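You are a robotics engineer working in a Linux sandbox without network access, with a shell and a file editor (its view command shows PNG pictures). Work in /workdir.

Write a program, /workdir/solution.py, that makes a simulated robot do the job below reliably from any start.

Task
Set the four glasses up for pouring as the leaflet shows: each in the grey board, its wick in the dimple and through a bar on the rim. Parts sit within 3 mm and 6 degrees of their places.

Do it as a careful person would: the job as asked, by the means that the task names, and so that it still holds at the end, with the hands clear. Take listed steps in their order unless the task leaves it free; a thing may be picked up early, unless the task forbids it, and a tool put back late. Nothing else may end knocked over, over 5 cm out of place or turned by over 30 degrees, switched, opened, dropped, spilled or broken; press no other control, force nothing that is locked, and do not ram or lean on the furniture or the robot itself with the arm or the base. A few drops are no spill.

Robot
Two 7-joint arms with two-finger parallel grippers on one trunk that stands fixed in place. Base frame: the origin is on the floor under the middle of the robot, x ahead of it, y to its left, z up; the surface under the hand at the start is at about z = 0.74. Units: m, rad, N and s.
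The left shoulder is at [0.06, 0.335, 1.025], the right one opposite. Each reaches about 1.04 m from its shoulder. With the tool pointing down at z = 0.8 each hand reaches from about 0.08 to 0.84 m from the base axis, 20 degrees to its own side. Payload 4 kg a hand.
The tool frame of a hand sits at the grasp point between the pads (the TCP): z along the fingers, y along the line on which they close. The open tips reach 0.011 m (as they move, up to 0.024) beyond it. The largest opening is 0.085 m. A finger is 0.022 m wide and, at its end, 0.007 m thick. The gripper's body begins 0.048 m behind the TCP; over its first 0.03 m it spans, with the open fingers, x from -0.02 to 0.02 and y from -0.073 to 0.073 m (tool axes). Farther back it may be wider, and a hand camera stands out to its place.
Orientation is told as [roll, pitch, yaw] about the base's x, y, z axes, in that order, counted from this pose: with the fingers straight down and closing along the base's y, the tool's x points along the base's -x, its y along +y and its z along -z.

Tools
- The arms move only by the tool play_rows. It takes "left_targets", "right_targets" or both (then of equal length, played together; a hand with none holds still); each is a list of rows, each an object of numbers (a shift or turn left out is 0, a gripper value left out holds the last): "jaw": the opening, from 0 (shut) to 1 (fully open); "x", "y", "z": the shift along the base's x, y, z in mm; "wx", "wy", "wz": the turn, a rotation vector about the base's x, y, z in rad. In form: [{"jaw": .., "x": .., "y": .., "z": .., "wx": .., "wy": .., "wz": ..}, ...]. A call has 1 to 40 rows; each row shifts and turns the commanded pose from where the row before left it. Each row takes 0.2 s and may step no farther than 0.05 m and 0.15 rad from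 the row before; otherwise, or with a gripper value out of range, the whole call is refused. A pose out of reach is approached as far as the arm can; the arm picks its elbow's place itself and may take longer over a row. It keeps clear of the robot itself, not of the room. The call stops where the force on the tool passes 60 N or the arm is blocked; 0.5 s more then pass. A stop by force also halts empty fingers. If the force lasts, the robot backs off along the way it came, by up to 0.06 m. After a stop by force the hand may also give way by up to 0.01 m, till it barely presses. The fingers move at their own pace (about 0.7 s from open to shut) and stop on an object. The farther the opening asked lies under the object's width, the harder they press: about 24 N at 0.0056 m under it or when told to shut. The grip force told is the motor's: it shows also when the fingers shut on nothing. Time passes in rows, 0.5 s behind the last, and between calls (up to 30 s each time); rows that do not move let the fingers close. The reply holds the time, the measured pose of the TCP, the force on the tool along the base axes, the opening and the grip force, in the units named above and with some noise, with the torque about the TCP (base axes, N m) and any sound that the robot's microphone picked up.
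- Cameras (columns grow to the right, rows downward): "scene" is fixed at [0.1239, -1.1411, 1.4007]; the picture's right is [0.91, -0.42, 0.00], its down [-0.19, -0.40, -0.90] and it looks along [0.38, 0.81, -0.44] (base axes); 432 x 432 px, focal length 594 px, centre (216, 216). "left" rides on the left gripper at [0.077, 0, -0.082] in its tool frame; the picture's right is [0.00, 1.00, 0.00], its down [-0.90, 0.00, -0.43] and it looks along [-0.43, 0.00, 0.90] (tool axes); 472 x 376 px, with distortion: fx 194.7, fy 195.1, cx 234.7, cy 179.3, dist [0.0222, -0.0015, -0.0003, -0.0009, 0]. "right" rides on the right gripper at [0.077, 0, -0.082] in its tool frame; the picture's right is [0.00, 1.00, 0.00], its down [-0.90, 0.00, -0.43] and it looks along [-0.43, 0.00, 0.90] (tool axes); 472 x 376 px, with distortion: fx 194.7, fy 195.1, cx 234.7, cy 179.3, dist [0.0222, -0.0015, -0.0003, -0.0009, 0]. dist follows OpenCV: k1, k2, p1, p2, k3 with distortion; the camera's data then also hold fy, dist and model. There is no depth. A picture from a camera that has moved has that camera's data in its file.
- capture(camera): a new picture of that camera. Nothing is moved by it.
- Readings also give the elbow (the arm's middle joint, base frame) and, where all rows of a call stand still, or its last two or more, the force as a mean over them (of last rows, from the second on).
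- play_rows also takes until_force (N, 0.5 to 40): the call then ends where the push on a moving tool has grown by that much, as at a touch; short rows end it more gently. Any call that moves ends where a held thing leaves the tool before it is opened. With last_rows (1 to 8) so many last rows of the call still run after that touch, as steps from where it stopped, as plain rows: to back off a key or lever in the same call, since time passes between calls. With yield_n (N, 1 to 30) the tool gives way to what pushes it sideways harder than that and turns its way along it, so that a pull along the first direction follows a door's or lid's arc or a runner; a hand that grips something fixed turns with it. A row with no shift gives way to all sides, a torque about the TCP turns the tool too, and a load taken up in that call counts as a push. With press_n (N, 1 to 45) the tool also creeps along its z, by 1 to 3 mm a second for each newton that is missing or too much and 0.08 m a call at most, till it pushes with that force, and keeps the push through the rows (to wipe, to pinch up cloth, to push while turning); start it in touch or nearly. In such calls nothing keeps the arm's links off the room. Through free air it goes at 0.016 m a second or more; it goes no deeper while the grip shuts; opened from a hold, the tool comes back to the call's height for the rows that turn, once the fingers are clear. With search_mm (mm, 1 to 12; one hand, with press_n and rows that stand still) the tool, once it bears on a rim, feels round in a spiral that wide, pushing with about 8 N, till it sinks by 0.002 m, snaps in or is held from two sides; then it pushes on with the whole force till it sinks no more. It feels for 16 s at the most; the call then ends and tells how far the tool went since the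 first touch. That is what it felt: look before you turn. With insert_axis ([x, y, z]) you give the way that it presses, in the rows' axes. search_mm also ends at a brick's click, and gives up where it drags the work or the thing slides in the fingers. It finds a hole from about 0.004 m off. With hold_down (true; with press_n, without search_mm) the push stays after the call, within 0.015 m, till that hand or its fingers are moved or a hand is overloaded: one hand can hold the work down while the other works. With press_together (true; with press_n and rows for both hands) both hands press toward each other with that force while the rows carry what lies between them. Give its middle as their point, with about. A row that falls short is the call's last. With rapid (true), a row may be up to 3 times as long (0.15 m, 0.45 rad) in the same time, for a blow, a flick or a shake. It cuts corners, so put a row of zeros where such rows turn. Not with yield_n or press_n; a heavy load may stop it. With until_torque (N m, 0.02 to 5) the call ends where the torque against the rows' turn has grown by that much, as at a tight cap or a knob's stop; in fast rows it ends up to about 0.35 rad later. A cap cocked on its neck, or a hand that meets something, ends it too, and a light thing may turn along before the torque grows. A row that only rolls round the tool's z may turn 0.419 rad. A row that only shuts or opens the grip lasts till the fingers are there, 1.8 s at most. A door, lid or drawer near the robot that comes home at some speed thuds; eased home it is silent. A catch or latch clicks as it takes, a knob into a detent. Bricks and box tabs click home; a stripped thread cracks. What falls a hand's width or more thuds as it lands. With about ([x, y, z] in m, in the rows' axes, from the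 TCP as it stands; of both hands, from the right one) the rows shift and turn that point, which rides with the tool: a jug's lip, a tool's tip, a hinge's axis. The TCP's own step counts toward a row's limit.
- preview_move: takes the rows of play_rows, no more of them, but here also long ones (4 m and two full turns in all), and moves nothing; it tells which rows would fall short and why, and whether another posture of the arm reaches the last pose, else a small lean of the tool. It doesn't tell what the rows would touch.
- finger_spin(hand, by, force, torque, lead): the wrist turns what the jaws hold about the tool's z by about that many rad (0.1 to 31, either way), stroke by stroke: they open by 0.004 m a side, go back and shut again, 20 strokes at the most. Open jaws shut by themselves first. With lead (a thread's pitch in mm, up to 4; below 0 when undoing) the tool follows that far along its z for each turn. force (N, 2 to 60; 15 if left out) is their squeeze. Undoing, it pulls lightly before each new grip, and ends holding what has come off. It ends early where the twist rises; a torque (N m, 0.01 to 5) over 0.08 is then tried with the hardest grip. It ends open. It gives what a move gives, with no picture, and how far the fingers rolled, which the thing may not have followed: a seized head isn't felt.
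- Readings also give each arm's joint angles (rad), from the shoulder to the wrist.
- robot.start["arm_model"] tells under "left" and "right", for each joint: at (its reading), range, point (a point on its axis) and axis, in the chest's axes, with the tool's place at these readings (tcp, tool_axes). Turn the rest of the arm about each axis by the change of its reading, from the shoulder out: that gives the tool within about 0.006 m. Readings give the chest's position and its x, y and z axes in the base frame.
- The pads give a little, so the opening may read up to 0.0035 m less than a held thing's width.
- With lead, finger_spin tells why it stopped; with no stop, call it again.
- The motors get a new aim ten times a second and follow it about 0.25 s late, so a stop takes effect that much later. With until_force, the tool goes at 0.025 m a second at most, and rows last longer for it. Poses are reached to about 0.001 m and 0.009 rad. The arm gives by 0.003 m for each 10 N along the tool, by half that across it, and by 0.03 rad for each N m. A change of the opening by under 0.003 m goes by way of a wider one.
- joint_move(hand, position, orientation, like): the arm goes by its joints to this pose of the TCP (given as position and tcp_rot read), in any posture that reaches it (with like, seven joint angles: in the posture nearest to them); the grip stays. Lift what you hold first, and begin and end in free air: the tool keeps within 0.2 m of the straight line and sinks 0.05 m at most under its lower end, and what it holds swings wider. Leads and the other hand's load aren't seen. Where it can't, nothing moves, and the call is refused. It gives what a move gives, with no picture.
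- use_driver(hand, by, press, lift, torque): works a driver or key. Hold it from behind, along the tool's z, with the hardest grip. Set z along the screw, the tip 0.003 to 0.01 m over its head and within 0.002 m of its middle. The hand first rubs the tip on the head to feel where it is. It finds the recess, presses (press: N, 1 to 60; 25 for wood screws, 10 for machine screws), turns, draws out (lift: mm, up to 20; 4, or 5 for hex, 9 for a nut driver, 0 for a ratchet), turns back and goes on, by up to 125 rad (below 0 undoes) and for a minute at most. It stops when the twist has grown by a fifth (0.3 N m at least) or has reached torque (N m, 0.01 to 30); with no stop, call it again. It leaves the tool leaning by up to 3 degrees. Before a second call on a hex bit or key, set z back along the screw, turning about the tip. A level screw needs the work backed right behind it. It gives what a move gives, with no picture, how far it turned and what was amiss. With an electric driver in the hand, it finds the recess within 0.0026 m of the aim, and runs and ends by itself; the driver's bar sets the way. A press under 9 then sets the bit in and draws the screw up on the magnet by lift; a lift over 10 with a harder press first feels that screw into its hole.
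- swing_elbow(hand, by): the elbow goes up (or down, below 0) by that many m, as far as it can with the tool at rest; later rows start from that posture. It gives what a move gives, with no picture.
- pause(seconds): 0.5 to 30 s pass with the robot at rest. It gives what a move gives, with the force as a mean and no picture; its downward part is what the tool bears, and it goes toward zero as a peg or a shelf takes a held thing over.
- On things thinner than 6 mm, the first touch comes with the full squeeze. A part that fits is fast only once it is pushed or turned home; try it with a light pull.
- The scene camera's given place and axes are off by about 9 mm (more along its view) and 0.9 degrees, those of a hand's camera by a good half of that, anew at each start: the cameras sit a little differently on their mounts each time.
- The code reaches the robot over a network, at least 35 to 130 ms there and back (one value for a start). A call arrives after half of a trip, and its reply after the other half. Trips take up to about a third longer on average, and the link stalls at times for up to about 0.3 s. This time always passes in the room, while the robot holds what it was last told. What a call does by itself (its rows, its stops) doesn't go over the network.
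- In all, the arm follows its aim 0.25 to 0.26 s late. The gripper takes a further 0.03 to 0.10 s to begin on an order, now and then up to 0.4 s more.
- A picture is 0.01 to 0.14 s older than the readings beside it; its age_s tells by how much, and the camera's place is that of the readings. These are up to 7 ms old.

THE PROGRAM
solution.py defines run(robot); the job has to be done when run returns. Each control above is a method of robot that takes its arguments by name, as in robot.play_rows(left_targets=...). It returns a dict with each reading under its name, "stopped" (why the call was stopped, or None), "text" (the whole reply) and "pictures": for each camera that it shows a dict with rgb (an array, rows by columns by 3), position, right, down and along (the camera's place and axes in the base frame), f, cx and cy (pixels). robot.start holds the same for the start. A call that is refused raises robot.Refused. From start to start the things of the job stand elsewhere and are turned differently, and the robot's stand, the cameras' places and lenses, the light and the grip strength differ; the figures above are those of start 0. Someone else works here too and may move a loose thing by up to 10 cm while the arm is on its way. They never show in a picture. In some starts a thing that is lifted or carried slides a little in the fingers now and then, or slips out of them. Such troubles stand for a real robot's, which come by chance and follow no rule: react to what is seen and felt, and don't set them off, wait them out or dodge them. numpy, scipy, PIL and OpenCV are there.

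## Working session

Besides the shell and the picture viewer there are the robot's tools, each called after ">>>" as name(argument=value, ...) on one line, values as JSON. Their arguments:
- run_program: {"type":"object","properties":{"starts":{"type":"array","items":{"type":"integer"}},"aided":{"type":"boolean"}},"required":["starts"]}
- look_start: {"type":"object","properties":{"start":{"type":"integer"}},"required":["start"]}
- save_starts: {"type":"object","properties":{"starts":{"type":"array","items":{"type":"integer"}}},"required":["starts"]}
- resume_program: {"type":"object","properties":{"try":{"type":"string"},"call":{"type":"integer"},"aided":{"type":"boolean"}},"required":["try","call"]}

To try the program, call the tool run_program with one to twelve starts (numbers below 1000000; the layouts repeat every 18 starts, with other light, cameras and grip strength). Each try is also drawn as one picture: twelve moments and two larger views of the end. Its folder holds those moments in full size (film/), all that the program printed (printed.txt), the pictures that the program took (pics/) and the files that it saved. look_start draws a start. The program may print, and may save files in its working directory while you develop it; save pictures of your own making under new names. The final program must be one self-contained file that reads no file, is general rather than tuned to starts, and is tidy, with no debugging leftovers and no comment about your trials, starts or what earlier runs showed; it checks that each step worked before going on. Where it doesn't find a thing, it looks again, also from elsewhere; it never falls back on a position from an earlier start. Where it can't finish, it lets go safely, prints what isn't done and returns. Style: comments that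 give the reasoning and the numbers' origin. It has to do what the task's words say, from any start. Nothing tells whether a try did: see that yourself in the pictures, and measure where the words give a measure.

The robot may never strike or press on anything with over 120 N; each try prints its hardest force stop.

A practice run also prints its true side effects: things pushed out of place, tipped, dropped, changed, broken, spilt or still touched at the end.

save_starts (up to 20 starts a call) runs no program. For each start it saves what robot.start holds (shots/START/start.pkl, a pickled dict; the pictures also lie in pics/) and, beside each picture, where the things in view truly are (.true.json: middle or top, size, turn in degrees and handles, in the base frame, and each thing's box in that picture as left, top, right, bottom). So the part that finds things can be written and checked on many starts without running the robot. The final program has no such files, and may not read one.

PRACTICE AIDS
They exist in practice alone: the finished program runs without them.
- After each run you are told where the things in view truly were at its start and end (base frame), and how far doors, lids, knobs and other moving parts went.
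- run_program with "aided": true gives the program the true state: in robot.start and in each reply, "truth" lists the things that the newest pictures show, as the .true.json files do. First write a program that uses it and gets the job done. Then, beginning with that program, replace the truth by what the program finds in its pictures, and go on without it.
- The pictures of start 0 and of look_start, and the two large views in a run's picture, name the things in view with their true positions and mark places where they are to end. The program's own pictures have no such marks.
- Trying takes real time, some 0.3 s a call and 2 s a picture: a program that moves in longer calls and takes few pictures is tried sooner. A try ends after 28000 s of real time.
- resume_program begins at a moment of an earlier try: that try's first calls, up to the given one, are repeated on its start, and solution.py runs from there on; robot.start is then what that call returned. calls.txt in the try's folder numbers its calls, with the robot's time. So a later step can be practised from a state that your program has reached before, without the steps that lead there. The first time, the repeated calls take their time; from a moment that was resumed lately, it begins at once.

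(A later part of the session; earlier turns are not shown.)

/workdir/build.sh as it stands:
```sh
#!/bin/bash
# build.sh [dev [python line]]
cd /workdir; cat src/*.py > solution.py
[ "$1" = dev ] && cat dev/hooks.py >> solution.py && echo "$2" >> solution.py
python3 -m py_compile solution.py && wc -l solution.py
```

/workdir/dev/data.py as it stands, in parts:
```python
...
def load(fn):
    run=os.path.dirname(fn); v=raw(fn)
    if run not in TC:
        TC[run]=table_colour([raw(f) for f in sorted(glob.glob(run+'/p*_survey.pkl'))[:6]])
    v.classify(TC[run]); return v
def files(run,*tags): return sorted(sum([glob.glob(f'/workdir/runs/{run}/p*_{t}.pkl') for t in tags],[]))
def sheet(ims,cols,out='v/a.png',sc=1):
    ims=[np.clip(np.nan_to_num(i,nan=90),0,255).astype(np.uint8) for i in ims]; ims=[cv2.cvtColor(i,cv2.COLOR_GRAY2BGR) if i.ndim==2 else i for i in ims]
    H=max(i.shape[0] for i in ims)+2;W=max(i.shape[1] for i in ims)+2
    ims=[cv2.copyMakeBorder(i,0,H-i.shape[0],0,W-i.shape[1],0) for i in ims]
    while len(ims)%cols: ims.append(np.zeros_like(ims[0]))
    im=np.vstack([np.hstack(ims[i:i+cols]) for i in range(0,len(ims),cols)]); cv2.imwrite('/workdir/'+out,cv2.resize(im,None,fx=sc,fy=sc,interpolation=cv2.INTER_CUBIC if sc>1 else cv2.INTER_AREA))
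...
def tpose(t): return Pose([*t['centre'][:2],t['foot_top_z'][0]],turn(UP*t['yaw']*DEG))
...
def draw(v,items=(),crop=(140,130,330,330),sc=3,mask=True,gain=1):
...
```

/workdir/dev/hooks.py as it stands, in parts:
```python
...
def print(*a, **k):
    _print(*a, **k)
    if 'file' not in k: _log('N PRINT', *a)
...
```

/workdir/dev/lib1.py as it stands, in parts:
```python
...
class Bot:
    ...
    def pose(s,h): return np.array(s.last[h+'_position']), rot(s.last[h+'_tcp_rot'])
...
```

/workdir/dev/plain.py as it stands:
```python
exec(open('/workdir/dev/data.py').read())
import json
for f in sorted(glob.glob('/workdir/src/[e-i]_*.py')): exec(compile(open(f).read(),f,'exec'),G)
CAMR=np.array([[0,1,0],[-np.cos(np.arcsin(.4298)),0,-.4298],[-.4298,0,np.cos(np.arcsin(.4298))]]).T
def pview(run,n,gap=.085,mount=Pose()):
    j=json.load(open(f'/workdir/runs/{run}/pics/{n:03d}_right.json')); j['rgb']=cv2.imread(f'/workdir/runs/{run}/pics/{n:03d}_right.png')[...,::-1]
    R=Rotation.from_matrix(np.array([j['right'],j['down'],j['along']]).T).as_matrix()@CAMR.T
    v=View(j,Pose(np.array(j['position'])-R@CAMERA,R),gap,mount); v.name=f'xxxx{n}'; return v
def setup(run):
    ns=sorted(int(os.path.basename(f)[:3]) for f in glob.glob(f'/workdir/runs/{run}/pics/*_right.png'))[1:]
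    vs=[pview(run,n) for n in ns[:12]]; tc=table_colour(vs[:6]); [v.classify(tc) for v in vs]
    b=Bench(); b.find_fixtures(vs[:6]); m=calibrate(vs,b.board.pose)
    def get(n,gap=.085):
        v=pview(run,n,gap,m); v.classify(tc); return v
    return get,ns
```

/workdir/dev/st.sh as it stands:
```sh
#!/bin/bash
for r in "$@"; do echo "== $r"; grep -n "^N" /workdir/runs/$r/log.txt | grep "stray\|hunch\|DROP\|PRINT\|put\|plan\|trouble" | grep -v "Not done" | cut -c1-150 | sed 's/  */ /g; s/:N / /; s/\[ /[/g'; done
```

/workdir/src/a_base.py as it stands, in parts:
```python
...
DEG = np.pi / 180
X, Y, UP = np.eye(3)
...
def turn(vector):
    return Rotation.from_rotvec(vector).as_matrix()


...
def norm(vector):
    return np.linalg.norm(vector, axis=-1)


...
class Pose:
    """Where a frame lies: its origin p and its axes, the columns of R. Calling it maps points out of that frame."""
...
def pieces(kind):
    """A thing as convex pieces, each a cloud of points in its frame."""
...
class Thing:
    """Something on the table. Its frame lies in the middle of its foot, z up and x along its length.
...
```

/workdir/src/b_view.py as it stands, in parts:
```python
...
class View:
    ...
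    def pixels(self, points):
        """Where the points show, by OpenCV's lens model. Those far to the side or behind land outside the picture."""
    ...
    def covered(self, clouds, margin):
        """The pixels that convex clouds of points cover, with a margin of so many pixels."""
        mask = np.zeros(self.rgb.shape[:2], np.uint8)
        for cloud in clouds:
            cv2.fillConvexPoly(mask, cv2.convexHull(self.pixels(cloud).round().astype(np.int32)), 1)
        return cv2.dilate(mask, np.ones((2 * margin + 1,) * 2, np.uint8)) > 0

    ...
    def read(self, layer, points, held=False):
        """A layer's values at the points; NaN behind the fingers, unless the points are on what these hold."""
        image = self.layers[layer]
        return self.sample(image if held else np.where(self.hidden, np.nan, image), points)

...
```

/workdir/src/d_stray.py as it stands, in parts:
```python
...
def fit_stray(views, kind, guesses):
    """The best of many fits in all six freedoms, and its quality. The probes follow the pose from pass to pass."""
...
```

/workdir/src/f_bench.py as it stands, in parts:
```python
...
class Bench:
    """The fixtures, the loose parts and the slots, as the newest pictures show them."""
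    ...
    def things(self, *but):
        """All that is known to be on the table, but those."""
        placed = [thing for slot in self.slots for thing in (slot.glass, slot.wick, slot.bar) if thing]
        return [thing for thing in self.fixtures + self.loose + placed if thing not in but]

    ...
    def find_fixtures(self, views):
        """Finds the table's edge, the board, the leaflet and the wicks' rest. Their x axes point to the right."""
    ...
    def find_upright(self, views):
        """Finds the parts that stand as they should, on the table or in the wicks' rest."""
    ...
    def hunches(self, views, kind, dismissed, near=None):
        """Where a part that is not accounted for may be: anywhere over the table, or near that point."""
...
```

>>> run_program(starts=[500,501,502,503,504,505], aided=true)

```text
start 500: the program ran to its end; ended at 2210 s after 1292 calls; force stops 0; side effects: none; picture: runs/040_start500/film.png
truly, at the start (base frame, m): amber glass middle [0.425, -0.038, 0.769], turned 141.0 degrees; tabbed wick middle [0.509, -0.141, 0.795], turned -84.0 degrees; wick bar middle [0.541, -0.391, 0.747], turned -90.0 degrees; frosted glass middle [0.734, 0.095, 0.769], turned 178.0 degrees; tabbed wick middle [0.513, -0.183, 0.795], turned -84.0 degrees; wick bar middle [0.516, -0.507, 0.747], turned 34.0 degrees; frosted glass middle [0.484, 0.073, 0.769], turned -155.0 degrees; tabbed wick middle [0.517, -0.225, 0.795], turned -84.0 degrees; wick bar middle [0.647, -0.391, 0.747], turned 126.0 degrees; amber glass middle [0.537, -0.044, 0.769], turned 80.0 degrees; tabbed wick middle [0.521, -0.266, 0.795], turned -84.0 degrees; wick bar middle [0.747, -0.458, 0.747], turned -8.0 degrees; wick rest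 middle [0.515, -0.204, 0.746], turned -84.0 degrees; pouring board middle [0.63, -0.17, 0.752], turned -90.0 degrees; leaflet middle [0.86, -0.201, 0.873], turned -91.0 degrees; gift tray middle [0.602, 0.375, 0.755], turned -90.0 degrees
truly, at the end (base frame, m): amber glass middle [0.631, -0.29, 0.781], turned -173.0 degrees; tabbed wick middle [0.631, -0.05, 0.803], turned -40.0 degrees; wick bar middle [0.631, -0.05, 0.811], turned 0.0 degrees; frosted glass middle [0.63, -0.211, 0.781], turned -137.0 degrees; tabbed wick middle [0.63, -0.13, 0.803], turned -46.0 degrees; wick bar middle [0.63, -0.21, 0.811], turned 0.0 degrees; frosted glass middle [0.63, -0.131, 0.781], turned -107.0 degrees; tabbed wick middle [0.631, -0.29, 0.803], turned 124.0 degrees; wick bar middle [0.63, -0.129, 0.811], turned 0.0 degrees; amber glass middle [0.631, -0.05, 0.781], turned 81.0 degrees; tabbed wick middle [0.63, -0.211, 0.804], turned -84.0 degrees; wick bar middle [0.505, -0.272, 0.76], turned 169.0 degrees; wick rest middle [0.514, -0.204, 0.746], turned -85.0 degrees; pouring board middle [0.63, -0.17, 0.752], turned -90.0 degrees; gift tray middle [0.602, 0.375, 0.755], turned -90.0 degrees; leaflet middle [0.86, -0.201, 0.873], turned -91.0 degrees
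Setback: the frosted glass is not held as it should be
Setback: the wick is not held as it should be
Setback: the wick is not held as it should be
Setback: the bar is not held as it should be
Setback: the bar is not held as it should be
Setback: the bar is not held as it should be
Setback: the bar is not held as it should be
Setback: the bar is not where it was
Setback: no bar shows within reach
Setback: the bar is not held as it should be
Setback: the bar is not held as it should be
Setback: no bar shows within reach
Setback: the bar is not held as it should be
Not done: socket 4 from the left lacks its bar

start 501: the program ran to its end; ended at 1894 s after 1113 calls; force stops 0; side effects: none; picture: runs/040_start501/film.png
truly, at the start (base frame, m): amber glass middle [0.442, 0.044, 0.769], turned 59.0 degrees; tabbed wick middle [0.47, -0.084, 0.795], turned -98.0 degrees; wick bar middle [0.424, -0.314, 0.747], turned -134.0 degrees; frosted glass middle [0.683, -0.028, 0.769], turned 75.0 degrees; tabbed wick middle [0.465, -0.126, 0.795], turned -98.0 degrees; wick bar middle [0.523, -0.41, 0.747], turned 3.0 degrees; frosted glass middle [0.771, 0.093, 0.769], turned -33.0 degrees; tabbed wick middle [0.459, -0.167, 0.795], turned -98.0 degrees; wick bar middle [0.627, -0.328, 0.747], turned -24.0 degrees; amber glass middle [0.653, 0.166, 0.769], turned 152.0 degrees; tabbed wick middle [0.453, -0.209, 0.795], turned -98.0 degrees; wick bar middle [0.539, -0.482, 0.747], turned -105.0 degrees; gift tray middle [0.552, 0.425, 0.755], turned -90.0 degrees; wick rest middle [0.462, -0.147, 0.746], turned -98.0 degrees; pouring board middle [0.58, -0.12, 0.752], turned -90.0 degrees; purple wax rose middle [0.77, 0.38, 0.759], turned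 -90.0 degrees
truly, at the end (base frame, m): amber glass middle [0.581, 0.0, 0.781], turned 58.0 degrees; tabbed wick middle [0.581, 0.0, 0.803], turned -160.0 degrees; wick bar middle [0.581, 0.0, 0.811], turned 0.0 degrees; frosted glass middle [0.58, -0.081, 0.781], turned 172.0 degrees; tabbed wick middle [0.48, -0.084, 0.757], turned -137.0 degrees; wick bar middle [0.58, -0.239, 0.811], turned 0.0 degrees; frosted glass middle [0.58, -0.16, 0.781], turned 27.0 degrees; tabbed wick middle [0.458, -0.167, 0.795], turned -98.0 degrees; wick bar middle [0.627, -0.328, 0.747], turned -24.0 degrees; amber glass middle [0.58, -0.24, 0.781], turned -178.0 degrees; wick bar middle [0.532, -0.31, 0.747], turned -160.0 degrees; wick rest middle [0.461, -0.146, 0.746], turned -98.0 degrees; pouring board middle [0.58, -0.12, 0.752], turned -90.0 degrees; gift tray middle [0.552, 0.425, 0.755], turned -90.0 degrees; leaflet middle [0.859, -0.184, 0.873], turned -82.0 degrees
Setback: the frosted glass is not held as it should be
Setback: the wick is not held as it should be
Setback: the wick is not held as it should be
Setback: the wick is not held as it should be
Setback: the wick is not held as it should be
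Setback: the wick is not held as it should be
Setback: the wick is not held as it should be
Setback: the wick is not held as it should be
Setback: the bar is not held as it should be
Setback: the bar is not held as it should be
Setback: the wick is not held as it should be
Not done: socket 2 from the left lacks its wick, bar; socket 3 from the left lacks its wick, bar

start 502: the program ran to its end; ended at 1907 s after 1140 calls; force stops 0; side effects: none; picture: runs/040_start502/film.png
truly, at the start (base frame, m): amber glass middle [0.605, 0.104, 0.769], turned -148.0 degrees; tabbed wick middle [0.573, -0.223, 0.795], turned -110.0 degrees; wick bar middle [0.779, -0.239, 0.747], turned 49.0 degrees; frosted glass middle [0.538, -0.026, 0.769], turned -41.0 degrees; tabbed wick middle [0.559, -0.263, 0.795], turned -110.0 degrees; wick bar middle [0.749, -0.411, 0.747], turned 169.0 degrees; frosted glass middle [0.699, 0.08, 0.769], turned -174.0 degrees; tabbed wick middle [0.544, -0.302, 0.795], turned -110.0 degrees; wick bar middle [0.841, -0.491, 0.747], turned 11.0 degrees; amber glass middle [0.781, -0.043, 0.769], turned 170.0 degrees; tabbed wick middle [0.53, -0.342, 0.795], turned -110.0 degrees; wick bar middle [0.598, -0.479, 0.747], turned 171.0 degrees; wick rest middle [0.551, -0.282, 0.746], turned -110.0 degrees; pouring board middle [0.68, -0.17, 0.752], turned -90.0 degrees
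truly, at the end (base frame, m): amber glass middle [0.681, -0.29, 0.781], turned -103.0 degrees; tabbed wick middle [0.681, -0.05, 0.803], turned -169.0 degrees; wick bar middle [0.68, -0.129, 0.811], turned 0.0 degrees; frosted glass middle [0.681, -0.13, 0.781], turned 19.0 degrees; tabbed wick middle [0.681, -0.129, 0.803], turned -134.0 degrees; wick bar middle [0.681, -0.29, 0.811], turned 0.0 degrees; frosted glass middle [0.68, -0.21, 0.781], turned -54.0 degrees; tabbed wick middle [0.681, -0.211, 0.804], turned 25.0 degrees; wick bar middle [0.68, -0.21, 0.811], turned 0.0 degrees; amber glass middle [0.681, -0.05, 0.781], turned 170.0 degrees; tabbed wick middle [0.682, -0.29, 0.803], turned -110.0 degrees; wick bar middle [0.681, -0.05, 0.811], turned -180.0 degrees; wick rest middle [0.564, -0.29, 0.746], turned -115.0 degrees; pouring board middle [0.68, -0.17, 0.752], turned -90.0 degrees
Setback: the frosted glass is not held as it should be
Setback: the wick is not held as it should be
Setback: the wick is not held as it should be
Setback: the bar is not held as it should be
Setback: the bar is not held as it should be
Setback: the bar is not held as it should be
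Setback: the bar is not held as it should be
Setback: the arm fell short of its goal
Setback: the bar is not held as it should be
All four glasses are set up.

start 503: the program ran to its end; ended at 1488 s after 944 calls; force stops 0; side effects: none; picture: runs/040_start503/film.png
truly, at the start (base frame, m): amber glass middle [0.498, 0.053, 0.769], turned 132.0 degrees; tabbed wick middle [0.554, -0.184, 0.795], turned -98.0 degrees; wick bar middle [0.659, -0.521, 0.747], turned -120.0 degrees; frosted glass middle [0.535, -0.07, 0.769], turned -109.0 degrees; tabbed wick middle [0.548, -0.225, 0.795], turned -98.0 degrees; wick bar middle [0.548, -0.522, 0.747], turned -11.0 degrees; frosted glass middle [0.595, 0.034, 0.769], turned 129.0 degrees; tabbed wick middle [0.542, -0.267, 0.795], turned -98.0 degrees; wick bar middle [0.517, -0.416, 0.747], turned 150.0 degrees; amber glass middle [0.741, 0.033, 0.769], turned 76.0 degrees; tabbed wick middle [0.536, -0.308, 0.795], turned -98.0 degrees; wick bar middle [0.777, -0.21, 0.747], turned -118.0 degrees; wick rest middle [0.545, -0.246, 0.746], turned -98.0 degrees; gift tray middle [0.652, 0.325, 0.755], turned -90.0 degrees; pouring board middle [0.68, -0.22, 0.752], turned -90.0 degrees; purple wax rose middle [0.87, 0.28, 0.759], turned -90.0 degrees
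truly, at the end (base frame, m): amber glass middle [0.68, -0.341, 0.781], turned 177.0 degrees; tabbed wick middle [0.681, -0.1, 0.803], turned -160.0 degrees; wick bar middle [0.68, -0.26, 0.811], turned -180.0 degrees; frosted glass middle [0.68, -0.181, 0.781], turned -110.0 degrees; tabbed wick middle [0.68, -0.18, 0.803], turned -164.0 degrees; wick bar middle [0.68, -0.18, 0.811], turned 0.0 degrees; frosted glass middle [0.68, -0.261, 0.781], turned 175.0 degrees; tabbed wick middle [0.681, -0.341, 0.803], turned -100.0 degrees; wick bar middle [0.68, -0.099, 0.811], turned -180.0 degrees; amber glass middle [0.68, -0.1, 0.781], turned 76.0 degrees; tabbed wick middle [0.68, -0.261, 0.803], turned -103.0 degrees; wick bar middle [0.68, -0.341, 0.811], turned 180.0 degrees; wick rest middle [0.545, -0.246, 0.746], turned -98.0 degrees; pouring board middle [0.68, -0.22, 0.752], turned -90.0 degrees
Setback: the frosted glass is not held as it should be
Setback: the wick is not held as it should be
Setback: the wick is not held as it should be
Setback: the bar is not held as it should be
Setback: the bar is not held as it should be
Setback: the bar is not held as it should be
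Setback: the bar is not held as it should be
All four glasses are set up.

start 504: the program ran to its end; ended at 1702 s after 1064 calls; force stops 0; side effects: none; picture: runs/040_start504/film.png
truly, at the start (base frame, m): amber glass middle [0.575, 0.211, 0.769], turned -14.0 degrees; tabbed wick middle [0.577, -0.096, 0.795], turned -77.0 degrees; wick bar middle [0.615, -0.353, 0.747], turned -116.0 degrees; frosted glass middle [0.595, -0.002, 0.769], turned 153.0 degrees; tabbed wick middle [0.587, -0.137, 0.795], turned -77.0 degrees; wick bar middle [0.525, -0.341, 0.747], turned 103.0 degrees; frosted glass middle [0.696, 0.104, 0.769], turned -132.0 degrees; tabbed wick middle [0.596, -0.178, 0.795], turned -77.0 degrees; wick bar middle [0.596, -0.444, 0.747], turned 122.0 degrees; amber glass middle [0.842, -0.06, 0.769], turned 80.0 degrees; tabbed wick middle [0.605, -0.219, 0.795], turned -77.0 degrees; wick bar middle [0.853, -0.334, 0.747], turned 94.0 degrees; wick rest middle [0.591, -0.157, 0.746], turned -77.0 degrees; gift tray middle [0.702, 0.425, 0.755], turned -90.0 degrees
truly, at the end (base frame, m): amber glass middle [0.731, -0.24, 0.781], turned 31.0 degrees; tabbed wick middle [0.731, 0.0, 0.804], turned -47.0 degrees; wick bar middle [0.73, 0.0, 0.811], turned 180.0 degrees; frosted glass middle [0.73, -0.081, 0.781], turned -134.0 degrees; tabbed wick middle [0.731, -0.08, 0.803], turned -134.0 degrees; wick bar middle [0.73, -0.16, 0.811], turned 180.0 degrees; frosted glass middle [0.731, -0.16, 0.781], turned -87.0 degrees; tabbed wick middle [0.731, -0.24, 0.804], turned -28.0 degrees; wick bar middle [0.731, -0.239, 0.811], turned 180.0 degrees; amber glass middle [0.731, 0.0, 0.781], turned 81.0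 degrees; tabbed wick middle [0.731, -0.16, 0.803], turned -78.0 degrees; wick bar middle [0.73, -0.08, 0.811], turned 180.0 degrees; wick rest middle [0.591, -0.157, 0.746], turned -77.0 degrees; pouring board middle [0.73, -0.12, 0.752], turned -90.0 degrees
Setback: the frosted glass is not held as it should be
Setback: the wick is not held as it should be
Setback: the wick is not held as it should be
Setback: the bar is not held as it should be
Setback: the bar is not held as it should be
Setback: the bar is not held as it should be
Setback: the bar is not where it was
Setback: the bar is not held as it should be
All four glasses are set up.

start 505: the program ran to its end; ended at 1863 s after 1121 calls; force stops 0; side effects: none; picture: runs/040_start505/film.png
truly, at the start (base frame, m): amber glass middle [0.532, -0.015, 0.769], turned -136.0 degrees; tabbed wick middle [0.505, -0.181, 0.795], turned -83.0 degrees; wick bar middle [0.499, -0.38, 0.747], turned -163.0 degrees; frosted glass middle [0.487, 0.091, 0.769], turned -91.0 degrees; tabbed wick middle [0.51, -0.223, 0.795], turned -83.0 degrees; wick bar middle [0.542, -0.47, 0.747], turned 53.0 degrees; frosted glass middle [0.502, -0.105, 0.769], turned 3.0 degrees; tabbed wick middle [0.515, -0.265, 0.795], turned -83.0 degrees; wick bar middle [0.446, -0.3, 0.747], turned 90.0 degrees; amber glass middle [0.624, 0.004, 0.769], turned 149.0 degrees; tabbed wick middle [0.52, -0.307, 0.795], turned -83.0 degrees; wick bar middle [0.44, -0.484, 0.747], turned 40.0 degrees; wick rest middle [0.512, -0.244, 0.746], turned -83.0 degrees; pouring board middle [0.63, -0.22, 0.752], turned -90.0 degrees; gift tray middle [0.602, 0.325, 0.755], turned -90.0 degrees
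truly, at the end (base frame, m): amber glass middle [0.63, -0.339, 0.781], turned -88.0 degrees; tabbed wick middle [0.632, -0.1, 0.803], turned -41.0 degrees; wick bar middle [0.499, -0.294, 0.755], turned -170.0 degrees; frosted glass middle [0.63, -0.26, 0.781], turned -46.0 degrees; tabbed wick middle [0.631, -0.179, 0.803], turned -90.0 degrees; wick bar middle [0.63, -0.26, 0.811], turned 0.0 degrees; frosted glass middle [0.631, -0.18, 0.781], turned 28.0 degrees; tabbed wick middle [0.631, -0.259, 0.803], turned -100.0 degrees; wick bar middle [0.446, -0.3, 0.747], turned 90.0 degrees; amber glass middle [0.631, -0.1, 0.781], turned 148.0 degrees; tabbed wick middle [0.631, -0.339, 0.803], turned -80.0 degrees; wick bar middle [0.631, -0.34, 0.811], turned 0.0 degrees; wick rest middle [0.513, -0.244, 0.746], turned -83.0 degrees; pouring board middle [0.63, -0.22, 0.752], turned -90.0 degrees; gift tray middle [0.602, 0.325, 0.755], turned -90.0 degrees
Setback: the frosted glass is not where it was
Setback: the frosted glass is not held as it should be
Setback: the wick is not held as it should be
Setback: the wick is not held as it should be
Setback: the bar is not held as it should be
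Setback: the fingers met something on their way to the bar
Setback: the fingers met something on their way to the bar
Setback: the fingers met something on their way to the bar
Setback: the fingers met something on their way to the bar
Setback: the fingers met something on their way to the bar
Setback: the bar is not held as it should be
Not done: socket 1 from the left lacks its bar; socket 2 from the left lacks its bar
```

```bash
cd /workdir && ./build.sh && cp solution.py old/cand_040.py && ./dev/st.sh 040_start500 040_start501 040_start505 | grep -v "plan \(amber\|frosted\)" | cut -c1-130
```

```text
1597 solution.py
== 040_start500
106 DROP frosted 0.06 [482.9 73.5 770.6]
110 DROPPED at call 98
111 PRINT Setback: the frosted glass is not held as it should be
264 plan wick [509.2 -140.1 748. ] [-45. 15. -0.] 0.003
296 plan wick [514. -182.2 748. ] [-45. 15. -0.] 0.003
308 DROP wick 0.06 [512.9 -182.5 783.2]
312 DROPPED at call 276
313 PRINT Setback: the wick is not held as it should be
369 plan wick [513.8 -182. 748. ] [-45. 15. -0.] 0.003
399 plan wick [518.2 -224. 748. ] [-45. 15. -0.] 0.003
411 DROP wick 0.07 [515.3 -224.8 783.4]
415 DROPPED at call 361
416 PRINT Setback: the wick is not held as it should be
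472 hunches wick 16 [464.1 -261.9 748. ]
481 hunches wick 16 [472.5 -256.5 749. ]
482 stray wick [474.8 -254.9 745. ] tilt 99->94 z [-8. -6. -2.] q=0.77 err [-0.2 0.1 -4. ] ttilt 100
483 plan wick [513.1 -226.9 748. ] [36.2 18.6 0. ] 0.003
494 put wick [539.4 -24. 748. ] tilt 94 [-0. 18.6 0. ]
499 plan wick [539.4 -24. 748. ] [-0. 33.6 0. ] 0.003
513 put wick [492. -24. 740.] tilt 0 [-75. -60. -0.]
518 plan wick [521.3 -266.4 748. ] [0. 15. -0.] 0.003
547 plan wick [492. -24. 740.] [0. 15. -0.] 0.003
581 plan bar [540.8 -390.4 740. ] [0. 15. -0.] 0.068
593 DROP bar 0.39 [453. -273.4 782.7]
597 DROPPED at call 519
598 PRINT Setback: the bar is not held as it should be
651 plan bar [453.7 -272.5 740. ] [-61.8 15. -0. ] 0.018
689 plan bar [647.2 -391. 740. ] [126.3 15. -0. ] 0.018
703 DROP bar 0.90 [600.5 -204.9 887.3]
707 DROPPED at call 615
708 PRINT Setback: the bar is not held as it should be
761 hunches bar 16 [550.9 -172.8 754.4]
770 hunches bar 16 [553.9 -174.6 757.5]
771 stray bar [547.8 -176.8 756.8] tilt 111->111 z [0. 9. -4.] q=0.49 err [1.8 0.2 -1.2] ttilt 93
772 plan bar [547.7 -183.8 759.5] [-0.6 0.9 -21.5] 0.009
784 put bar [464.3 -54.5 749. ] tilt 90 [-30. 15. -0.]
789 plan bar [464.3 -54.5 749. ] [60. -30. -0.] 0.068
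800 put bar [468. -48. 740.] tilt 0 [-0. 60. -0.]
805 plan bar [468. -48. 740.] [-0. 15. -0.] 0.068
840 plan bar [516.4 -506.4 740. ] [34.9 15. -0. ] 0.018
854 DROP bar 0.03 [516.2 -506.8 770.7]
858 DROPPED at call 748
859 PRINT Setback: the bar is not held as it should be
915 plan bar [515.8 -504.6 740. ] [31.5 15. -0. ] 0.018
947 plan bar [747.2 -457.1 740. ] [-8. 25. -0.] 0.018
961 DROP bar 0.82 [580.1 -304.5 871.2]
965 DROPPED at call 839
966 PRINT Setback: the bar is not held as it should be
1019 hunches bar 16 [488.8 -265.6 772.1]
1028 hunches bar 16 [486.2 -265.6 770.3]
1029 stray bar [499.8 -262.2 771.4] tilt 102->102 z [4. -9. -2.] q=0.32 err [-5.2 9.8 11.4] ttilt 180
1030 plan bar [496.9 -255.5 773. ] [23. 26.6 12.4] 0.009
1034 PRINT Setback: the bar is not where it was
1087 hunches bar 16 [492.6 -264.4 769.5]
1096 hunches bar 16 [488. -268.8 771.2]
1097 stray bar [488.7 -266.2 776.9] tilt 109->109 z [9. -0. -3.] q=0.28 err [-16.3 5.8 16.9] ttilt 180
1098 hunches bar 0 
1099 PRINT Setback: no bar shows within reach
1152 hunches bar 16 [487.7 -264.3 769.3]
1161 hunches bar 16 [487.8 -266.6 770.3]
1162 stray bar [499. -261.3 774.8] tilt 51->51 z [-7. 3. 6.] q=0.33 err [-6. 10.7 14.8] ttilt 180
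1163 plan bar [504.4 -263.5 770.1] [-3.4 17.5 -21.7] 0.018
1174 PRINT Setback: the bar is not held as it should be
1227 hunches bar 16 [487.5 -264.8 770.1]
1236 hunches bar 16 [486.8 -266.8 772.5]
1237 stray bar [500.1 -265.6 769.8] tilt 141->141 z [6. -0. -8.] q=0.32 err [-4.9 6.4 9.8] ttilt 180
1238 plan bar [495.4 -265.3 775.6] [2.8 8.5 -5.2] 0.018
1248 PRINT Setback: the bar is not held as it should be
1301 hunches bar 16 [489.1 -263.3 770.2]
1310 hunches bar 16 [483.8 -265.9 770.8]
1311 stray bar [488.9 -265.8 779.9] tilt 111->111 z [9. -0. -4.] q=0.28 err [-16.1 6.2 19.9] ttilt 180
1312 hunches bar 0 
1313 PRINT Setback: no bar shows within reach
1365 hunches bar 16 [489.4 -263.7 770. ]
1374 hunches bar 16 [486.2 -266.5 771.1]
1375 stray bar [498.6 -260.9 775.6] tilt 47->47 z [-7. 1. 7.] q=0.31 err [-6.4 11.1 15.6] ttilt 180
1376 plan bar [504.1 -261.4 770.5] [5. 31.4 -10.5] 0.018
1386 PRINT Setback: the bar is not held as it should be
1438 hunches bar 16 [490.7 -263.6 769.4]
1447 hunches bar 16 [487. -267.6 771. ]
1448 stray bar [488.5 -266.5 778. ] tilt 109->109 z [9. 0. -3.] q=0.29 err [-16.5 5.5 18. ] ttilt 180
1449 hunches bar 0 
== 040_start501
90 DROP frosted 0.58 [685.6 -127. 773.2]
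94 DROPPED at call 85
95 PRINT Setback: the frosted glass is not held as it should be
150 hunches frosted 16 [664.9 -243.7 764.8]
159 hunches frosted 16 [666.6 -245. 763.6]
160 stray frosted [666. -244.9 765. ] tilt 91->90 z [8. -6. -0.] q=0.76 err [0. 0.1 1. ] ttilt 90
173 put frosted [713. -168. 765.] tilt 90 [-0. 15. 0.]
189 put frosted [684. -168. 740.] tilt 0 [-75. -60. -0.]
314 plan wick [470.6 -83.4 748. ] [60. 15. -0.] 0.003
348 plan wick [464. -125.2 748. ] [60. 15. -0.] 0.003
362 DROP wick 0.58 [516.5 -123.1 794.7]
366 DROPPED at call 330
367 PRINT Setback: the wick is not held as it should be
423 plan wick [473.1 -79.7 748. ] [0. 15. -0.] 0.003
440 PRINT Setback: the wick is not held as it should be
495 plan wick [473.7 -81.7 748. ] [0. 15. -0.] 0.003
505 PRINT Setback: the wick is not held as it should be
559 plan wick [473.4 -81.9 748. ] [0. 15. -0.] 0.003
576 PRINT Setback: the wick is not held as it should be
630 plan wick [473.4 -80.4 748. ] [0. 15. -0.] 0.003
645 PRINT Setback: the wick is not held as it should be
700 plan wick [472.7 -81.4 748. ] [0. 15. -0.] 0.003
713 PRINT Setback: the wick is not held as it should be
768 hunches wick 16 [584. -152.7 776.4]
777 hunches wick 16 [507.3 -116.8 761.7]
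778 stray wick [502.8 -117.3 782.1] tilt 10->10 z [-2. -1. 10.] q=0.66 err [22.8 -33.3 25.1] ttilt 78
779 plan wick [510.3 -113.3 735.4] [28.2 25.2 0. ] 0.003
795 PRINT Setback: the wick is not held as it should be
850 plan wick [453.3 -208.9 748. ] [45. 15. -0.] 0.003
887 plan bar [425.2 -313.2 740. ] [48.8 15. -0. ] 0.018
900 DROP bar 0.35 [467.1 -230.3 819.1]
904 DROPPED at call 791
905 PRINT Setback: the bar is not held as it should be
962 hunches bar 16 [472.1 -245.1 748. ]
971 hunches bar 16 [475.2 -243.1 751. ]
972 stray bar [474.5 -240.9 749. ] tilt 88->90 z [5. -9. 0.] q=0.62 err [-0.5 0.1 0. ] ttilt 90
973 plan bar [470.8 -234.4 749. ] [-60.5 15. -0. ] 0.068
987 put bar [412.5 -384. 749. ] tilt 90 [-0. 15. -0.]
992 plan bar [412.5 -384. 749. ] [-0. -30. -0.] 0.068
1007 put bar [420. -384. 740.] tilt 0 [45. 60. -0.]
1012 plan bar [420. -384. 740.] [-45. 15. -0.] 0.018
1056 plan bar [538.5 -480. 740. ] [75.4 15. -0. ] 0.018
1070 DROP bar 0.55 [552.7 -331.7 798.3]
1074 DROPPED at call 940
1075 PRINT Setback: the bar is not held as it should be
1129 hunches wick 16 [580. -222. 790.7]
1138 hunches wick 16 [601. -244. 788.1]
1139 stray wick [601. -241.2 787.5] tilt 2->0 z [-0. 0. 10.] q=0.44 err [21. -1.2 -15.5] ttilt 0
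1140 plan wick [601. -241.2 740. ] [158.3 15. -0. ] 0.003
1151 PRINT Setback: the wick is not held as it should be
1204 plan bar [523. -409.1 740. ] [3.7 15. -0. ] 0.018
== 040_start505
84 PRINT Setback: the frosted glass is not where it was
161 DROP frosted 0.52 [541.2 -106.5 798.3]
165 DROPPED at call 140
166 PRINT Setback: the frosted glass is not held as it should be
335 plan wick [506.1 -181.1 748. ] [-45. 15. -0.] 0.003
368 plan wick [511.3 -223.4 748. ] [-45. 15. -0.] 0.003
383 DROP wick 0.52 [554.6 -222. 791. ]
387 DROPPED at call 334
388 PRINT Setback: the wick is not held as it should be
446 hunches wick 16 [554. -223.3 783.5]
455 hunches wick 16 [555.2 -222.1 782.8]
456 stray wick [554.3 -223.5 787.5] tilt 2->0 z [0. -0. 10.] q=0.59 err [-0.7 0.5 0.5] ttilt 0
457 plan wick [554.3 -223.5 740. ] [17.1 15. 0. ] 0.003
488 plan wick [516. -264.8 748. ] [-45. 15. -0.] 0.003
505 DROP wick 0.44 [545.9 -251.3 782. ]
509 DROPPED at call 441
510 PRINT Setback: the wick is not held as it should be
563 hunches wick 16 [549.9 -251.9 783. ]
572 hunches wick 16 [549. -251.9 784.9]
573 stray wick [549.1 -252.7 787.5] tilt 2->0 z [-0. 0. 10.] q=0.57 err [0.1 0.3 0.5] ttilt 0
574 plan wick [549.1 -252.7 740. ] [23.8 15. -0. ] 0.003
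615 plan wick [520.3 -306.3 748. ] [0. 15. -0.] 0.003
652 plan bar [499.6 -379.9 740. ] [16.2 15. -0. ] 0.018
665 DROP bar 0.27 [495.8 -295.7 785.5]
669 DROPPED at call 582
670 PRINT Setback: the bar is not held as it should be
726 hunches bar 16 [485.9 -290.1 763.9]
735 hunches bar 16 [485.9 -297. 770.6]
736 stray bar [494.4 -298.5 762.8] tilt 40->40 z [-6. -0. 8.] q=0.27 err [-3.6 -5.5 7.8] ttilt 12
737 hunches bar 0 
738 plan bar [447.3 -299.7 740. ] [88.3 15. -0. ] 0.018
744 PRINT Setback: the fingers met something on their way to the bar
803 hunches bar 16 [485.3 -294.3 759.1]
812 hunches bar 16 [485.1 -296.9 770.9]
813 stray bar [491.6 -295.5 770.8] tilt 53->53 z [-7. 4. 6.] q=0.29 err [-7.4 -2.5 15.8] ttilt 12
814 hunches bar 0 
815 plan bar [446.5 -299.9 740. ] [-89.7 15. -0. ] 0.018
821 PRINT Setback: the fingers met something on their way to the bar
876 hunches bar 16 [487.9 -295.4 763.3]
885 hunches bar 16 [487.7 -295.9 769.6]
886 stray bar [485.8 -296.8 763.8] tilt 116->116 z [8. 3. -4.] q=0.27 err [-13.2 -2.8 8.8] ttilt 12
887 hunches bar 0 
888 plan bar [446.3 -300.2 740. ] [-89.3 15. -0. ] 0.018
894 PRINT Setback: the fingers met something on their way to the bar
953 hunches bar 16 [483.9 -290.1 763.9]
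962 hunches bar 16 [484.1 -298. 770.7]
963 stray bar [491.5 -296. 770.5] tilt 56->56 z [-7. 4. 6.] q=0.27 err [-7.5 -2. 15.5] ttilt 12
964 hunches bar 0 
965 plan bar [446.4 -300.8 740. ] [-89.6 15. -0. ] 0.018
971 PRINT Setback: the fingers met something on their way to the bar
1024 hunches bar 16 [486.2 -296. 762.2]
1033 hunches bar 16 [485.2 -298. 770.1]
1034 stray bar [485.2 -297.1 765.6] tilt 117->117 z [8. 4. -5.] q=0.28 err [-13.8 -3.1 10.6] ttilt 12
1035 hunches bar 0 
1036 plan bar [446.7 -300.2 740. ] [-89.9 15. -0. ] 0.018
1042 PRINT Setback: the fingers met something on their way to the bar
1097 hunches bar 16 [490.3 -295.5 766.9]
1106 hunches bar 16 [484.7 -297.5 770.2]
1107 stray bar [495.8 -289.2 767.4] tilt 138->138 z [7. -0. -7.] q=0.28 err [-3.2 4.8 12.4] ttilt 12
1108 hunches bar 0 
1109 plan bar [543. -469. 740.] [52.6 15. -0. ] 0.018
1146 plan bar [440.9 -483.7 740. ] [39.3 15. -0. ] 0.018
1165 DROP bar 0.57 [530.3 -390.5 792.9]
1169 DROPPED at call 998
1170 PRINT Setback: the bar is not held as it should be
1227 hunches bar 16 [495. -292.3 765. ]
1236 hunches bar 16 [486.3 -298.7 769. ]
1237 stray bar [485.7 -296.2 766.4] tilt 119->119 z [8. 3. -5.] q=0.29 err [-13.3 -2.2 11.4] ttilt 12
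1238 hunches bar 0 
1239 plan bar [537. -397.4 740. ] [5.5 15. -0. ] 0.018
```

>>> run_program(starts=[600])

```text
start 600: the program ran to its end; ended at 715 s after 454 calls; force stops 0; side effects: none; picture: runs/041_start600/film.png
truly, at the start (base frame, m): amber glass middle [0.569, 0.14, 0.769], turned -23.0 degrees; tabbed wick middle [0.62, -0.191, 0.795], turned -103.0 degrees; wick bar middle [0.729, -0.412, 0.747], turned 3.0 degrees; frosted glass middle [0.592, -0.028, 0.769], turned -52.0 degrees; tabbed wick middle [0.61, -0.232, 0.795], turned -103.0 degrees; wick bar middle [0.847, -0.346, 0.747], turned -78.0 degrees; frosted glass middle [0.69, 0.097, 0.769], turned 174.0 degrees; tabbed wick middle [0.601, -0.273, 0.795], turned -103.0 degrees; wick bar middle [0.61, -0.445, 0.747], turned 134.0 degrees; amber glass middle [0.886, 0.122, 0.769], turned -131.0 degrees; tabbed wick middle [0.592, -0.314, 0.795], turned -103.0 degrees; wick bar middle [0.53, -0.389, 0.747], turned -106.0 degrees; gift tray middle [0.702, 0.375, 0.755], turned -90.0 degrees; wick rest middle [0.606, -0.252, 0.746], turned -103.0 degrees; pouring board middle [0.73, -0.17, 0.752], turned -90.0 degrees
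truly, at the end (base frame, m): amber glass middle [0.73, -0.05, 0.781], turned -23.0 degrees; tabbed wick middle [0.73, -0.051, 0.803], turned -162.0 degrees; wick bar middle [0.73, -0.05, 0.811], turned 0.0 degrees; frosted glass middle [0.731, -0.13, 0.781], turned -7.0 degrees; tabbed wick middle [0.731, -0.129, 0.803], turned -162.0 degrees; wick bar middle [0.731, -0.13, 0.811], turned 0.0 degrees; frosted glass middle [0.731, -0.211, 0.781], turned -141.0 degrees; tabbed wick middle [0.731, -0.211, 0.804], turned -43.0 degrees; wick bar middle [0.73, -0.21, 0.811], turned 180.0 degrees; amber glass middle [0.73, -0.291, 0.781], turned -116.0 degrees; tabbed wick middle [0.73, -0.292, 0.803], turned -103.0 degrees; wick bar middle [0.73, -0.291, 0.811], turned -180.0 degrees; wick rest middle [0.606, -0.252, 0.746], turned -103.0 degrees; pouring board middle [0.73, -0.17, 0.752], turned -90.0 degrees
All four glasses are set up.
```

```bash
cd /workdir && grep -h "^N stray bar" runs/02[4-9]*/log.txt runs/03*/log.txt runs/040*/log.txt | sed -E 's/.*q=([0-9.]+) err (\[.*\]).*/\1 \2/' | sort | awk '{printf "%s; ", $0}' | sed 's/  */ /g'; echo; grep -n "find_upright wick\|refind wick\|look_at_load wick" runs/040_start501/log.txt | sed -n 13,34p | cut -c1-140; grep -h "find_upright wick" runs/040_start50[02345]/log.txt | sed -E 's/.*q=([-0-9.]+) .*/\1/' | awk '{printf "%.1f\n",$1}' | sort | uniq -c | tr '\n' ' '
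cat > dev/t501.py <<'EOF'
exec(open('/workdir/dev/plain.py').read())
ims=[]
for run,k,pt in (('040_start501',4,[.485,-.095,.755]),('040_start500',-4,[.505,-.272,.76]),('040_start505',-4,[.499,-.294,.755])):
    fs=files(run,'find_strays'); fs=fs[k:k+4] if k>0 else fs[k:]
    for f in fs:
        v=load(f); c=v.pixels(np.array(pt)).round().astype(int); x,y=np.clip(c,60,[410,315])
        ims.append(draw(v,crop=(x-60,y-50,x+60,y+50),sc=3,mask=False))
sheet(ims,4)
EOF
python3 dev/t501.py
```

```text
0.27 [-13.2 -2.8 8.8]; 0.27 [-3.6 -5.5 7.8]; 0.27 [-7.5 -2. 15.5]; 0.28 [-13.8 -3.1 10.6]; 0.28 [-16.1 6.2 19.9]; 0.28 [-16.3 5.8 16.9]; 0.28 [-3.2 4.8 12.4]; 0.29 [-13.3 -2.2 11.4]; 0.29 [-16.5 5.5 18. ]; 0.29 [-7.4 -2.5 15.8]; 0.31 [-6.4 11.1 15.6]; 0.32 [-4.9 6.4 9.8]; 0.32 [-5.2 9.8 11.4]; 0.33 [-6. 10.7 14.8]; 0.41 [ 1.9 3.3 -4. ]; 0.41 [ 2. 3.2 -8.5]; 0.42 [ 2.4 0.4 -8.6]; 0.43 [ 2.1 0.1 -3.4]; 0.47 [ 0. -1.9 0.5]; 0.49 [ 1.8 0.2 -1.2]; 0.56 [ 0.1 -0.6 4.2]; 0.56 [0.7 0.8 0.5]; 0.58 [-0. 0.1 0. ]; 0.59 [-1.1 -0.5 1.7]; 0.59 [-1.2 0.7 -0.6]; 0.60 [-0.7 -0.2 -0.9]; 0.60 [-1. -1. -0.6]; 0.60 [-1.4 -0.6 0.5]; 0.61 [ 0.6 -0.1 -0.7]; 0.62 [-0.5 0.1 0. ]; 0.65 [-0.1 0.4 2.1]; 0.67 [-0.2 -0.4 0.4]; 0.69 [ 0.9 -0. 0.8]; N stray bar [ 516.7 -410. 747.5] tilt 7->0 z [ 1. 0. 10.] q=0.51 ; 
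317:N refind wick [470.1 -84.  748. ] tilt 0 d=0.8 q=0.65 err [0.1 0.  0.5] ttilt 0
321:N refind wick [469.6 -84.3 748. ] tilt 0 d=0.6 q=0.67 err [-0.4 -0.3  0.5] ttilt 0
327:N look_at_load wick [565.6 -39.5 846.2] tilt 0 d=0.9 q=0.37 err [-1.4  0.5 -0.3] ttilt 0
351:N refind wick [ 463.7 -125.7  748. ] tilt 0 d=0.6 q=0.65 err [-1.3  0.3  0.5] ttilt 0
355:N refind wick [ 463.8 -125.8  748. ] tilt 0 d=0.1 q=0.67 err [-1.2  0.2  0.5] ttilt 0
409:N find_upright wick [ 452.7 -208.   748. ] tilt 0 d=0.1 q=0.62 err [-0.3  1.   0.5] ttilt 0
410:N find_upright wick [ 466.5 -126.1  748. ] tilt 0 d=2.7 q=0.00 err [ 7.5 40.9  0.5] ttilt 0
411:N find_upright wick [ 458.5 -166.9  748. ] tilt 0 d=0.9 q=0.69 err [-0.5  0.1  0.5] ttilt 0
412:N find_upright wick [473.1 -79.7 748. ] tilt 0 d=4.9 q=0.21 err [-6.9  4.3 38.5] ttilt 78
413:N find_upright wick [ 466.8 -125.1  748. ] tilt 0 d=2.5 q=0.00 err [ 7.8 41.9  0.5] ttilt 0
414:N find_upright wick [ 458.6 -166.9  748. ] tilt 0 d=0.2 q=0.69 err [-0.4  0.1  0.5] ttilt 0
415:N find_upright wick [ 452.7 -208.   748. ] tilt 0 d=0.5 q=0.62 err [-0.3  1.   0.5] ttilt 0
426:N refind wick [470.9 -82.9 748. ] tilt 0 d=3.8 q=0.27 err [-9.1  1.1 38.5] ttilt 78
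430:N refind wick [470.5 -83.7 748. ] tilt 0 d=0.8 q=0.29 err [-9.5  0.3 38.5] ttilt 78
481:N find_upright wick [ 458.6 -166.5  748. ] tilt 0 d=0.4 q=0.67 err [-0.4  0.5  0.5] ttilt 0
482:N find_upright wick [ 452.9 -208.4  748. ] tilt 0 d=0.5 q=0.67 err [-0.1  0.6  0.5] ttilt 0
483:N find_upright wick [473.7 -81.7 748. ] tilt 0 d=3.8 q=0.23 err [-6.3  2.3 38.5] ttilt 78
484:N find_upright wick [473.7 -81.7 748. ] tilt 0 d=4.9 q=0.23 err [-6.3  2.3 38.5] ttilt 78
485:N find_upright wick [ 466.2 -120.5  748. ] tilt 0 d=5.9 q=0.02 err [ 7.2 46.5  0.5] ttilt 0
486:N find_upright wick [ 458.6 -166.5  748. ] tilt 0 d=1.1 q=0.67 err [-0.4  0.5  0.5] ttilt 0
487:N find_upright wick [ 452.9 -208.4  748. ] tilt 0 d=0.8 q=0.67 err [-0.1  0.6  0.5] ttilt 0
498:N refind wick [471.2 -82.7 748. ] tilt 0 d=2.7 q=0.29 err [-8.8  1.3 38.5] ttilt 78
     68 -0.0      12 -0.1      65 0.0       3 0.1       7 0.2       4 0.4      34 0.5      61 0.6       3 0.7 
```

View /workdir/v/a.png

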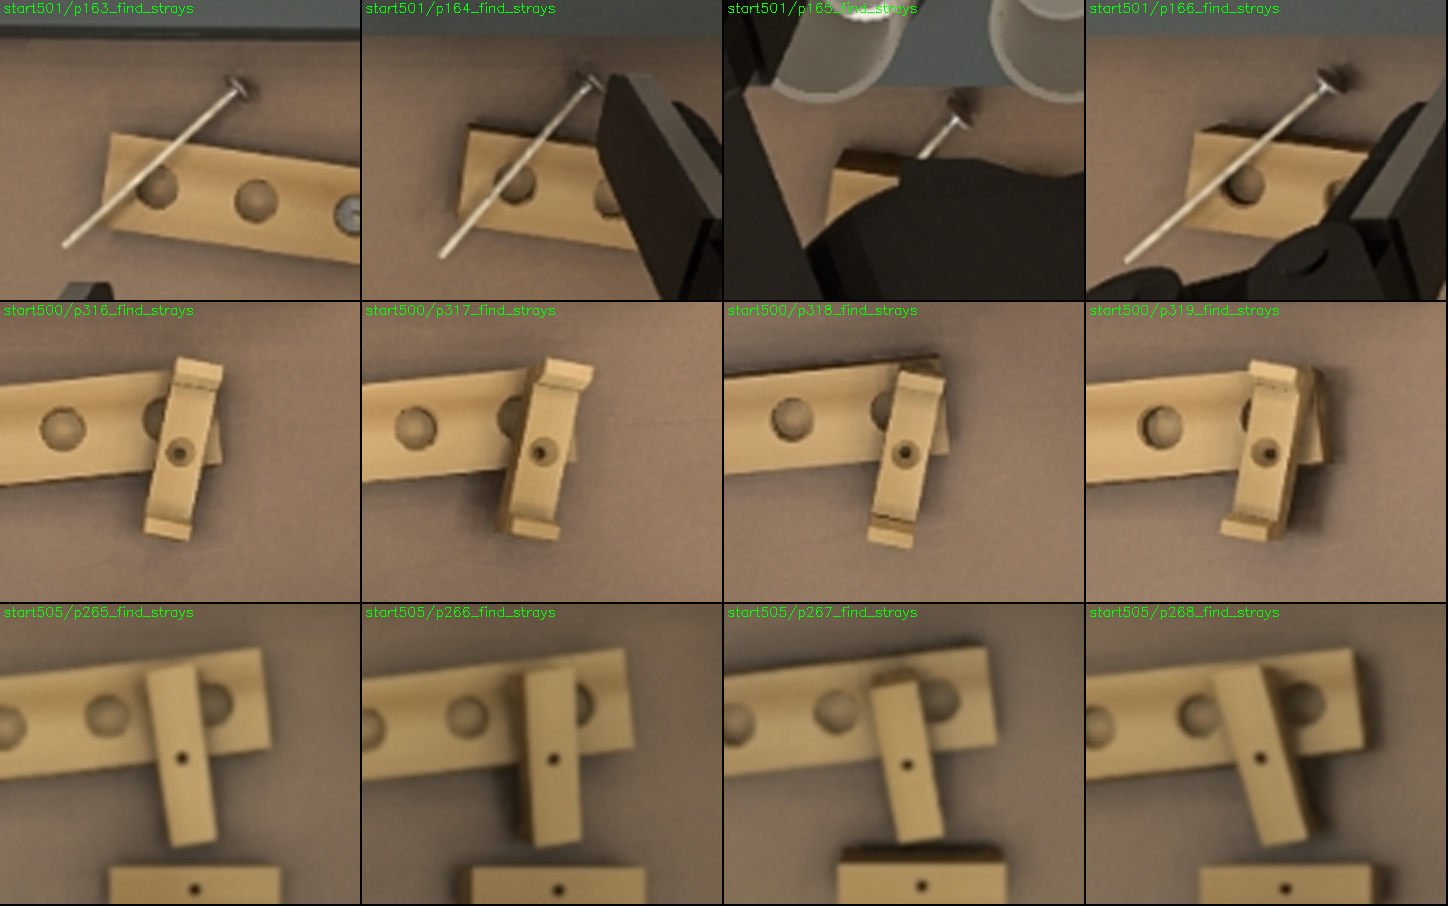

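```bash
cd /workdir && cat > dev/trest.py <<'EOF'
exec(open('/workdir/dev/plain.py').read())
import time
num=lambda f:int(f.split('/p')[-1][:3])
for run in sys.argv[1:]:
    fs=files(run,'find_strays'); sv=files(run,'survey'); done=0
    for i in range(len(fs)-4,-1,-4):
        g=fs[i:i+4]; close=[load(f) for f in g]; truth=sum([v.truth for v in close],[])
        rest=[t for t in truth if t['name']=='wick rest']
        if not rest: continue
        rest=Thing('rest',tpose(rest[0])); mid=np.mean([v.camera.p for v in close],0)
        bars=[t for t in truth if t['name']=='wick bar' and .7505<t['centre'][2]<.78 and norm((t['centre']-mid)[:2])<.06]
        if not bars: continue
        t=bars[0]; vs=[load(f) for f in [f for f in sv if num(f)<num(g[0])][-6:]]
        b=Bench(); b.find_fixtures(vs); b.find_upright(vs); t0=time.time()
        guesses=b.hunches(vs,'bar',[])
        if not guesses: print(run,'no hunch'); continue
        near=Thing('bar',guesses[0]).middle
        clouds=[th.pose(p) for th in b.things() if th.kind=='rest' for p in pieces(th.kind)]
        for v in close: v.hidden=v.hidden|v.covered(clouds,2)
        h=b.hunches(close,'bar',[],near)
        def show(name,p,q): print(run,num(g[0]),name,'q %.2f'%q,'err',(Thing('bar',p).middle-t['centre'])*1e3,'tilt %.0f'%(p.tilt/DEG),'true',t['tilt'],'dyaw %.0f'%((p.yaw/DEG-t['yaw']+90)%180-90),flush=True)
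        show('masked',*fit_stray(close,'bar',h+guesses))
        T=Pose(t['centre'],turn(UP*t['yaw']*DEG))@Pose(-UP*.0075)
        show('  from truth',*fit_stray(close,'bar',[T]))
        done+=1
        if done==2: break
EOF
(timeout 150 python3 dev/trest.py 040_start500 025_start2 > v/e1.txt 2>&1 & timeout 150 python3 dev/trest.py 040_start505 028_start19 > v/e2.txt 2>&1; wait); cat v/e1.txt v/e2.txt; grep -h "find_upright wick" runs/040_start50[02345]/log.txt | grep "q=0.[123]" | cut -c1-120
```

```text
040_start500 316 masked q 0.73 err [124.58  61.96  50.88] tilt 2 true 180 dyaw 11
040_start500 316   from truth q 0.52 err [-1.25 -1.01  0.51] tilt 177 true 180 dyaw -3
040_start500 296 masked q 0.73 err [125.96 144.33  48.79] tilt 10 true 180 dyaw 14
040_start500 296   from truth q 0.51 err [-1.5  -1.48 -3.32] tilt 170 true 180 dyaw -4
025_start2 233 masked q 0.69 err [106.81  15.65  55.3 ] tilt 3 true 165 dyaw -12
025_start2 233   from truth q 0.53 err [ 1.75  2.71 -3.13] tilt 160 true 165 dyaw -2
025_start2 205 masked q 0.48 err [106.38  93.28  55.11] tilt 6 true 165 dyaw -12
025_start2 205   from truth q 0.53 err [ 1.9   2.4  -2.24] tilt 159 true 165 dyaw -1
040_start505 265 masked q 0.69 err [130.97  34.5   52.82] tilt 9 true 12 dyaw -9
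040_start505 265   from truth q 0.49 err [-3.88 -1.39  1.  ] tilt 33 true 12 dyaw -5
040_start505 240 masked q 0.48 err [-9.01 -2.96 12.47] tilt 127 true 12 dyaw -5
040_start505 240   from truth q 0.48 err [-2.51 -0.54  0.32] tilt 175 true 12 dyaw -1
028_start19 244 masked q 0.49 err [ 15.86 122.05  36.32] tilt 160 true 0 dyaw -1
028_start19 244   from truth q 0.56 err [-0.6  -0.25  1.33] tilt 3 true 0 dyaw -0
N find_upright wick [ 517.  -271.6  748. ] tilt 0 d=6.2 q=0.19 err [-114.    18.4   -7.5] ttilt 0
N find_upright wick [ 515.4 -271.8  748. ] tilt 0 d=7.7 q=0.19 err [-115.6   18.2   -7.5] ttilt 0
N find_upright wick [ 517.4 -272.4  748. ] tilt 0 d=6.9 q=0.21 err [-113.6   17.6   -7.5] ttilt 0
N find_upright wick [ 520.6 -272.3  748. ] tilt 0 d=5.8 q=0.20 err [-110.4   17.7   -7.5] ttilt 0
N find_upright wick [ 516.  -272.1  748. ] tilt 0 d=7.5 q=0.19 err [-115.    17.9   -7.5] ttilt 0
N find_upright wick [ 516.6 -271.8  748. ] tilt 0 d=6.8 q=0.19 err [-114.4   18.2   -7.5] ttilt 0
N find_upright wick [ 515.6 -271.1  748. ] tilt 0 d=6.9 q=0.18 err [-115.4   18.9   -7.5] ttilt 0
N find_upright wick [ 605.  -217.5  748. ] tilt 0 d=0.5 q=0.38 err [-0.   1.5  0.5] ttilt 0
N find_upright wick [ 605.  -217.5  748. ] tilt 0 d=1.1 q=0.38 err [-0.   1.5  0.5] ttilt 0
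```

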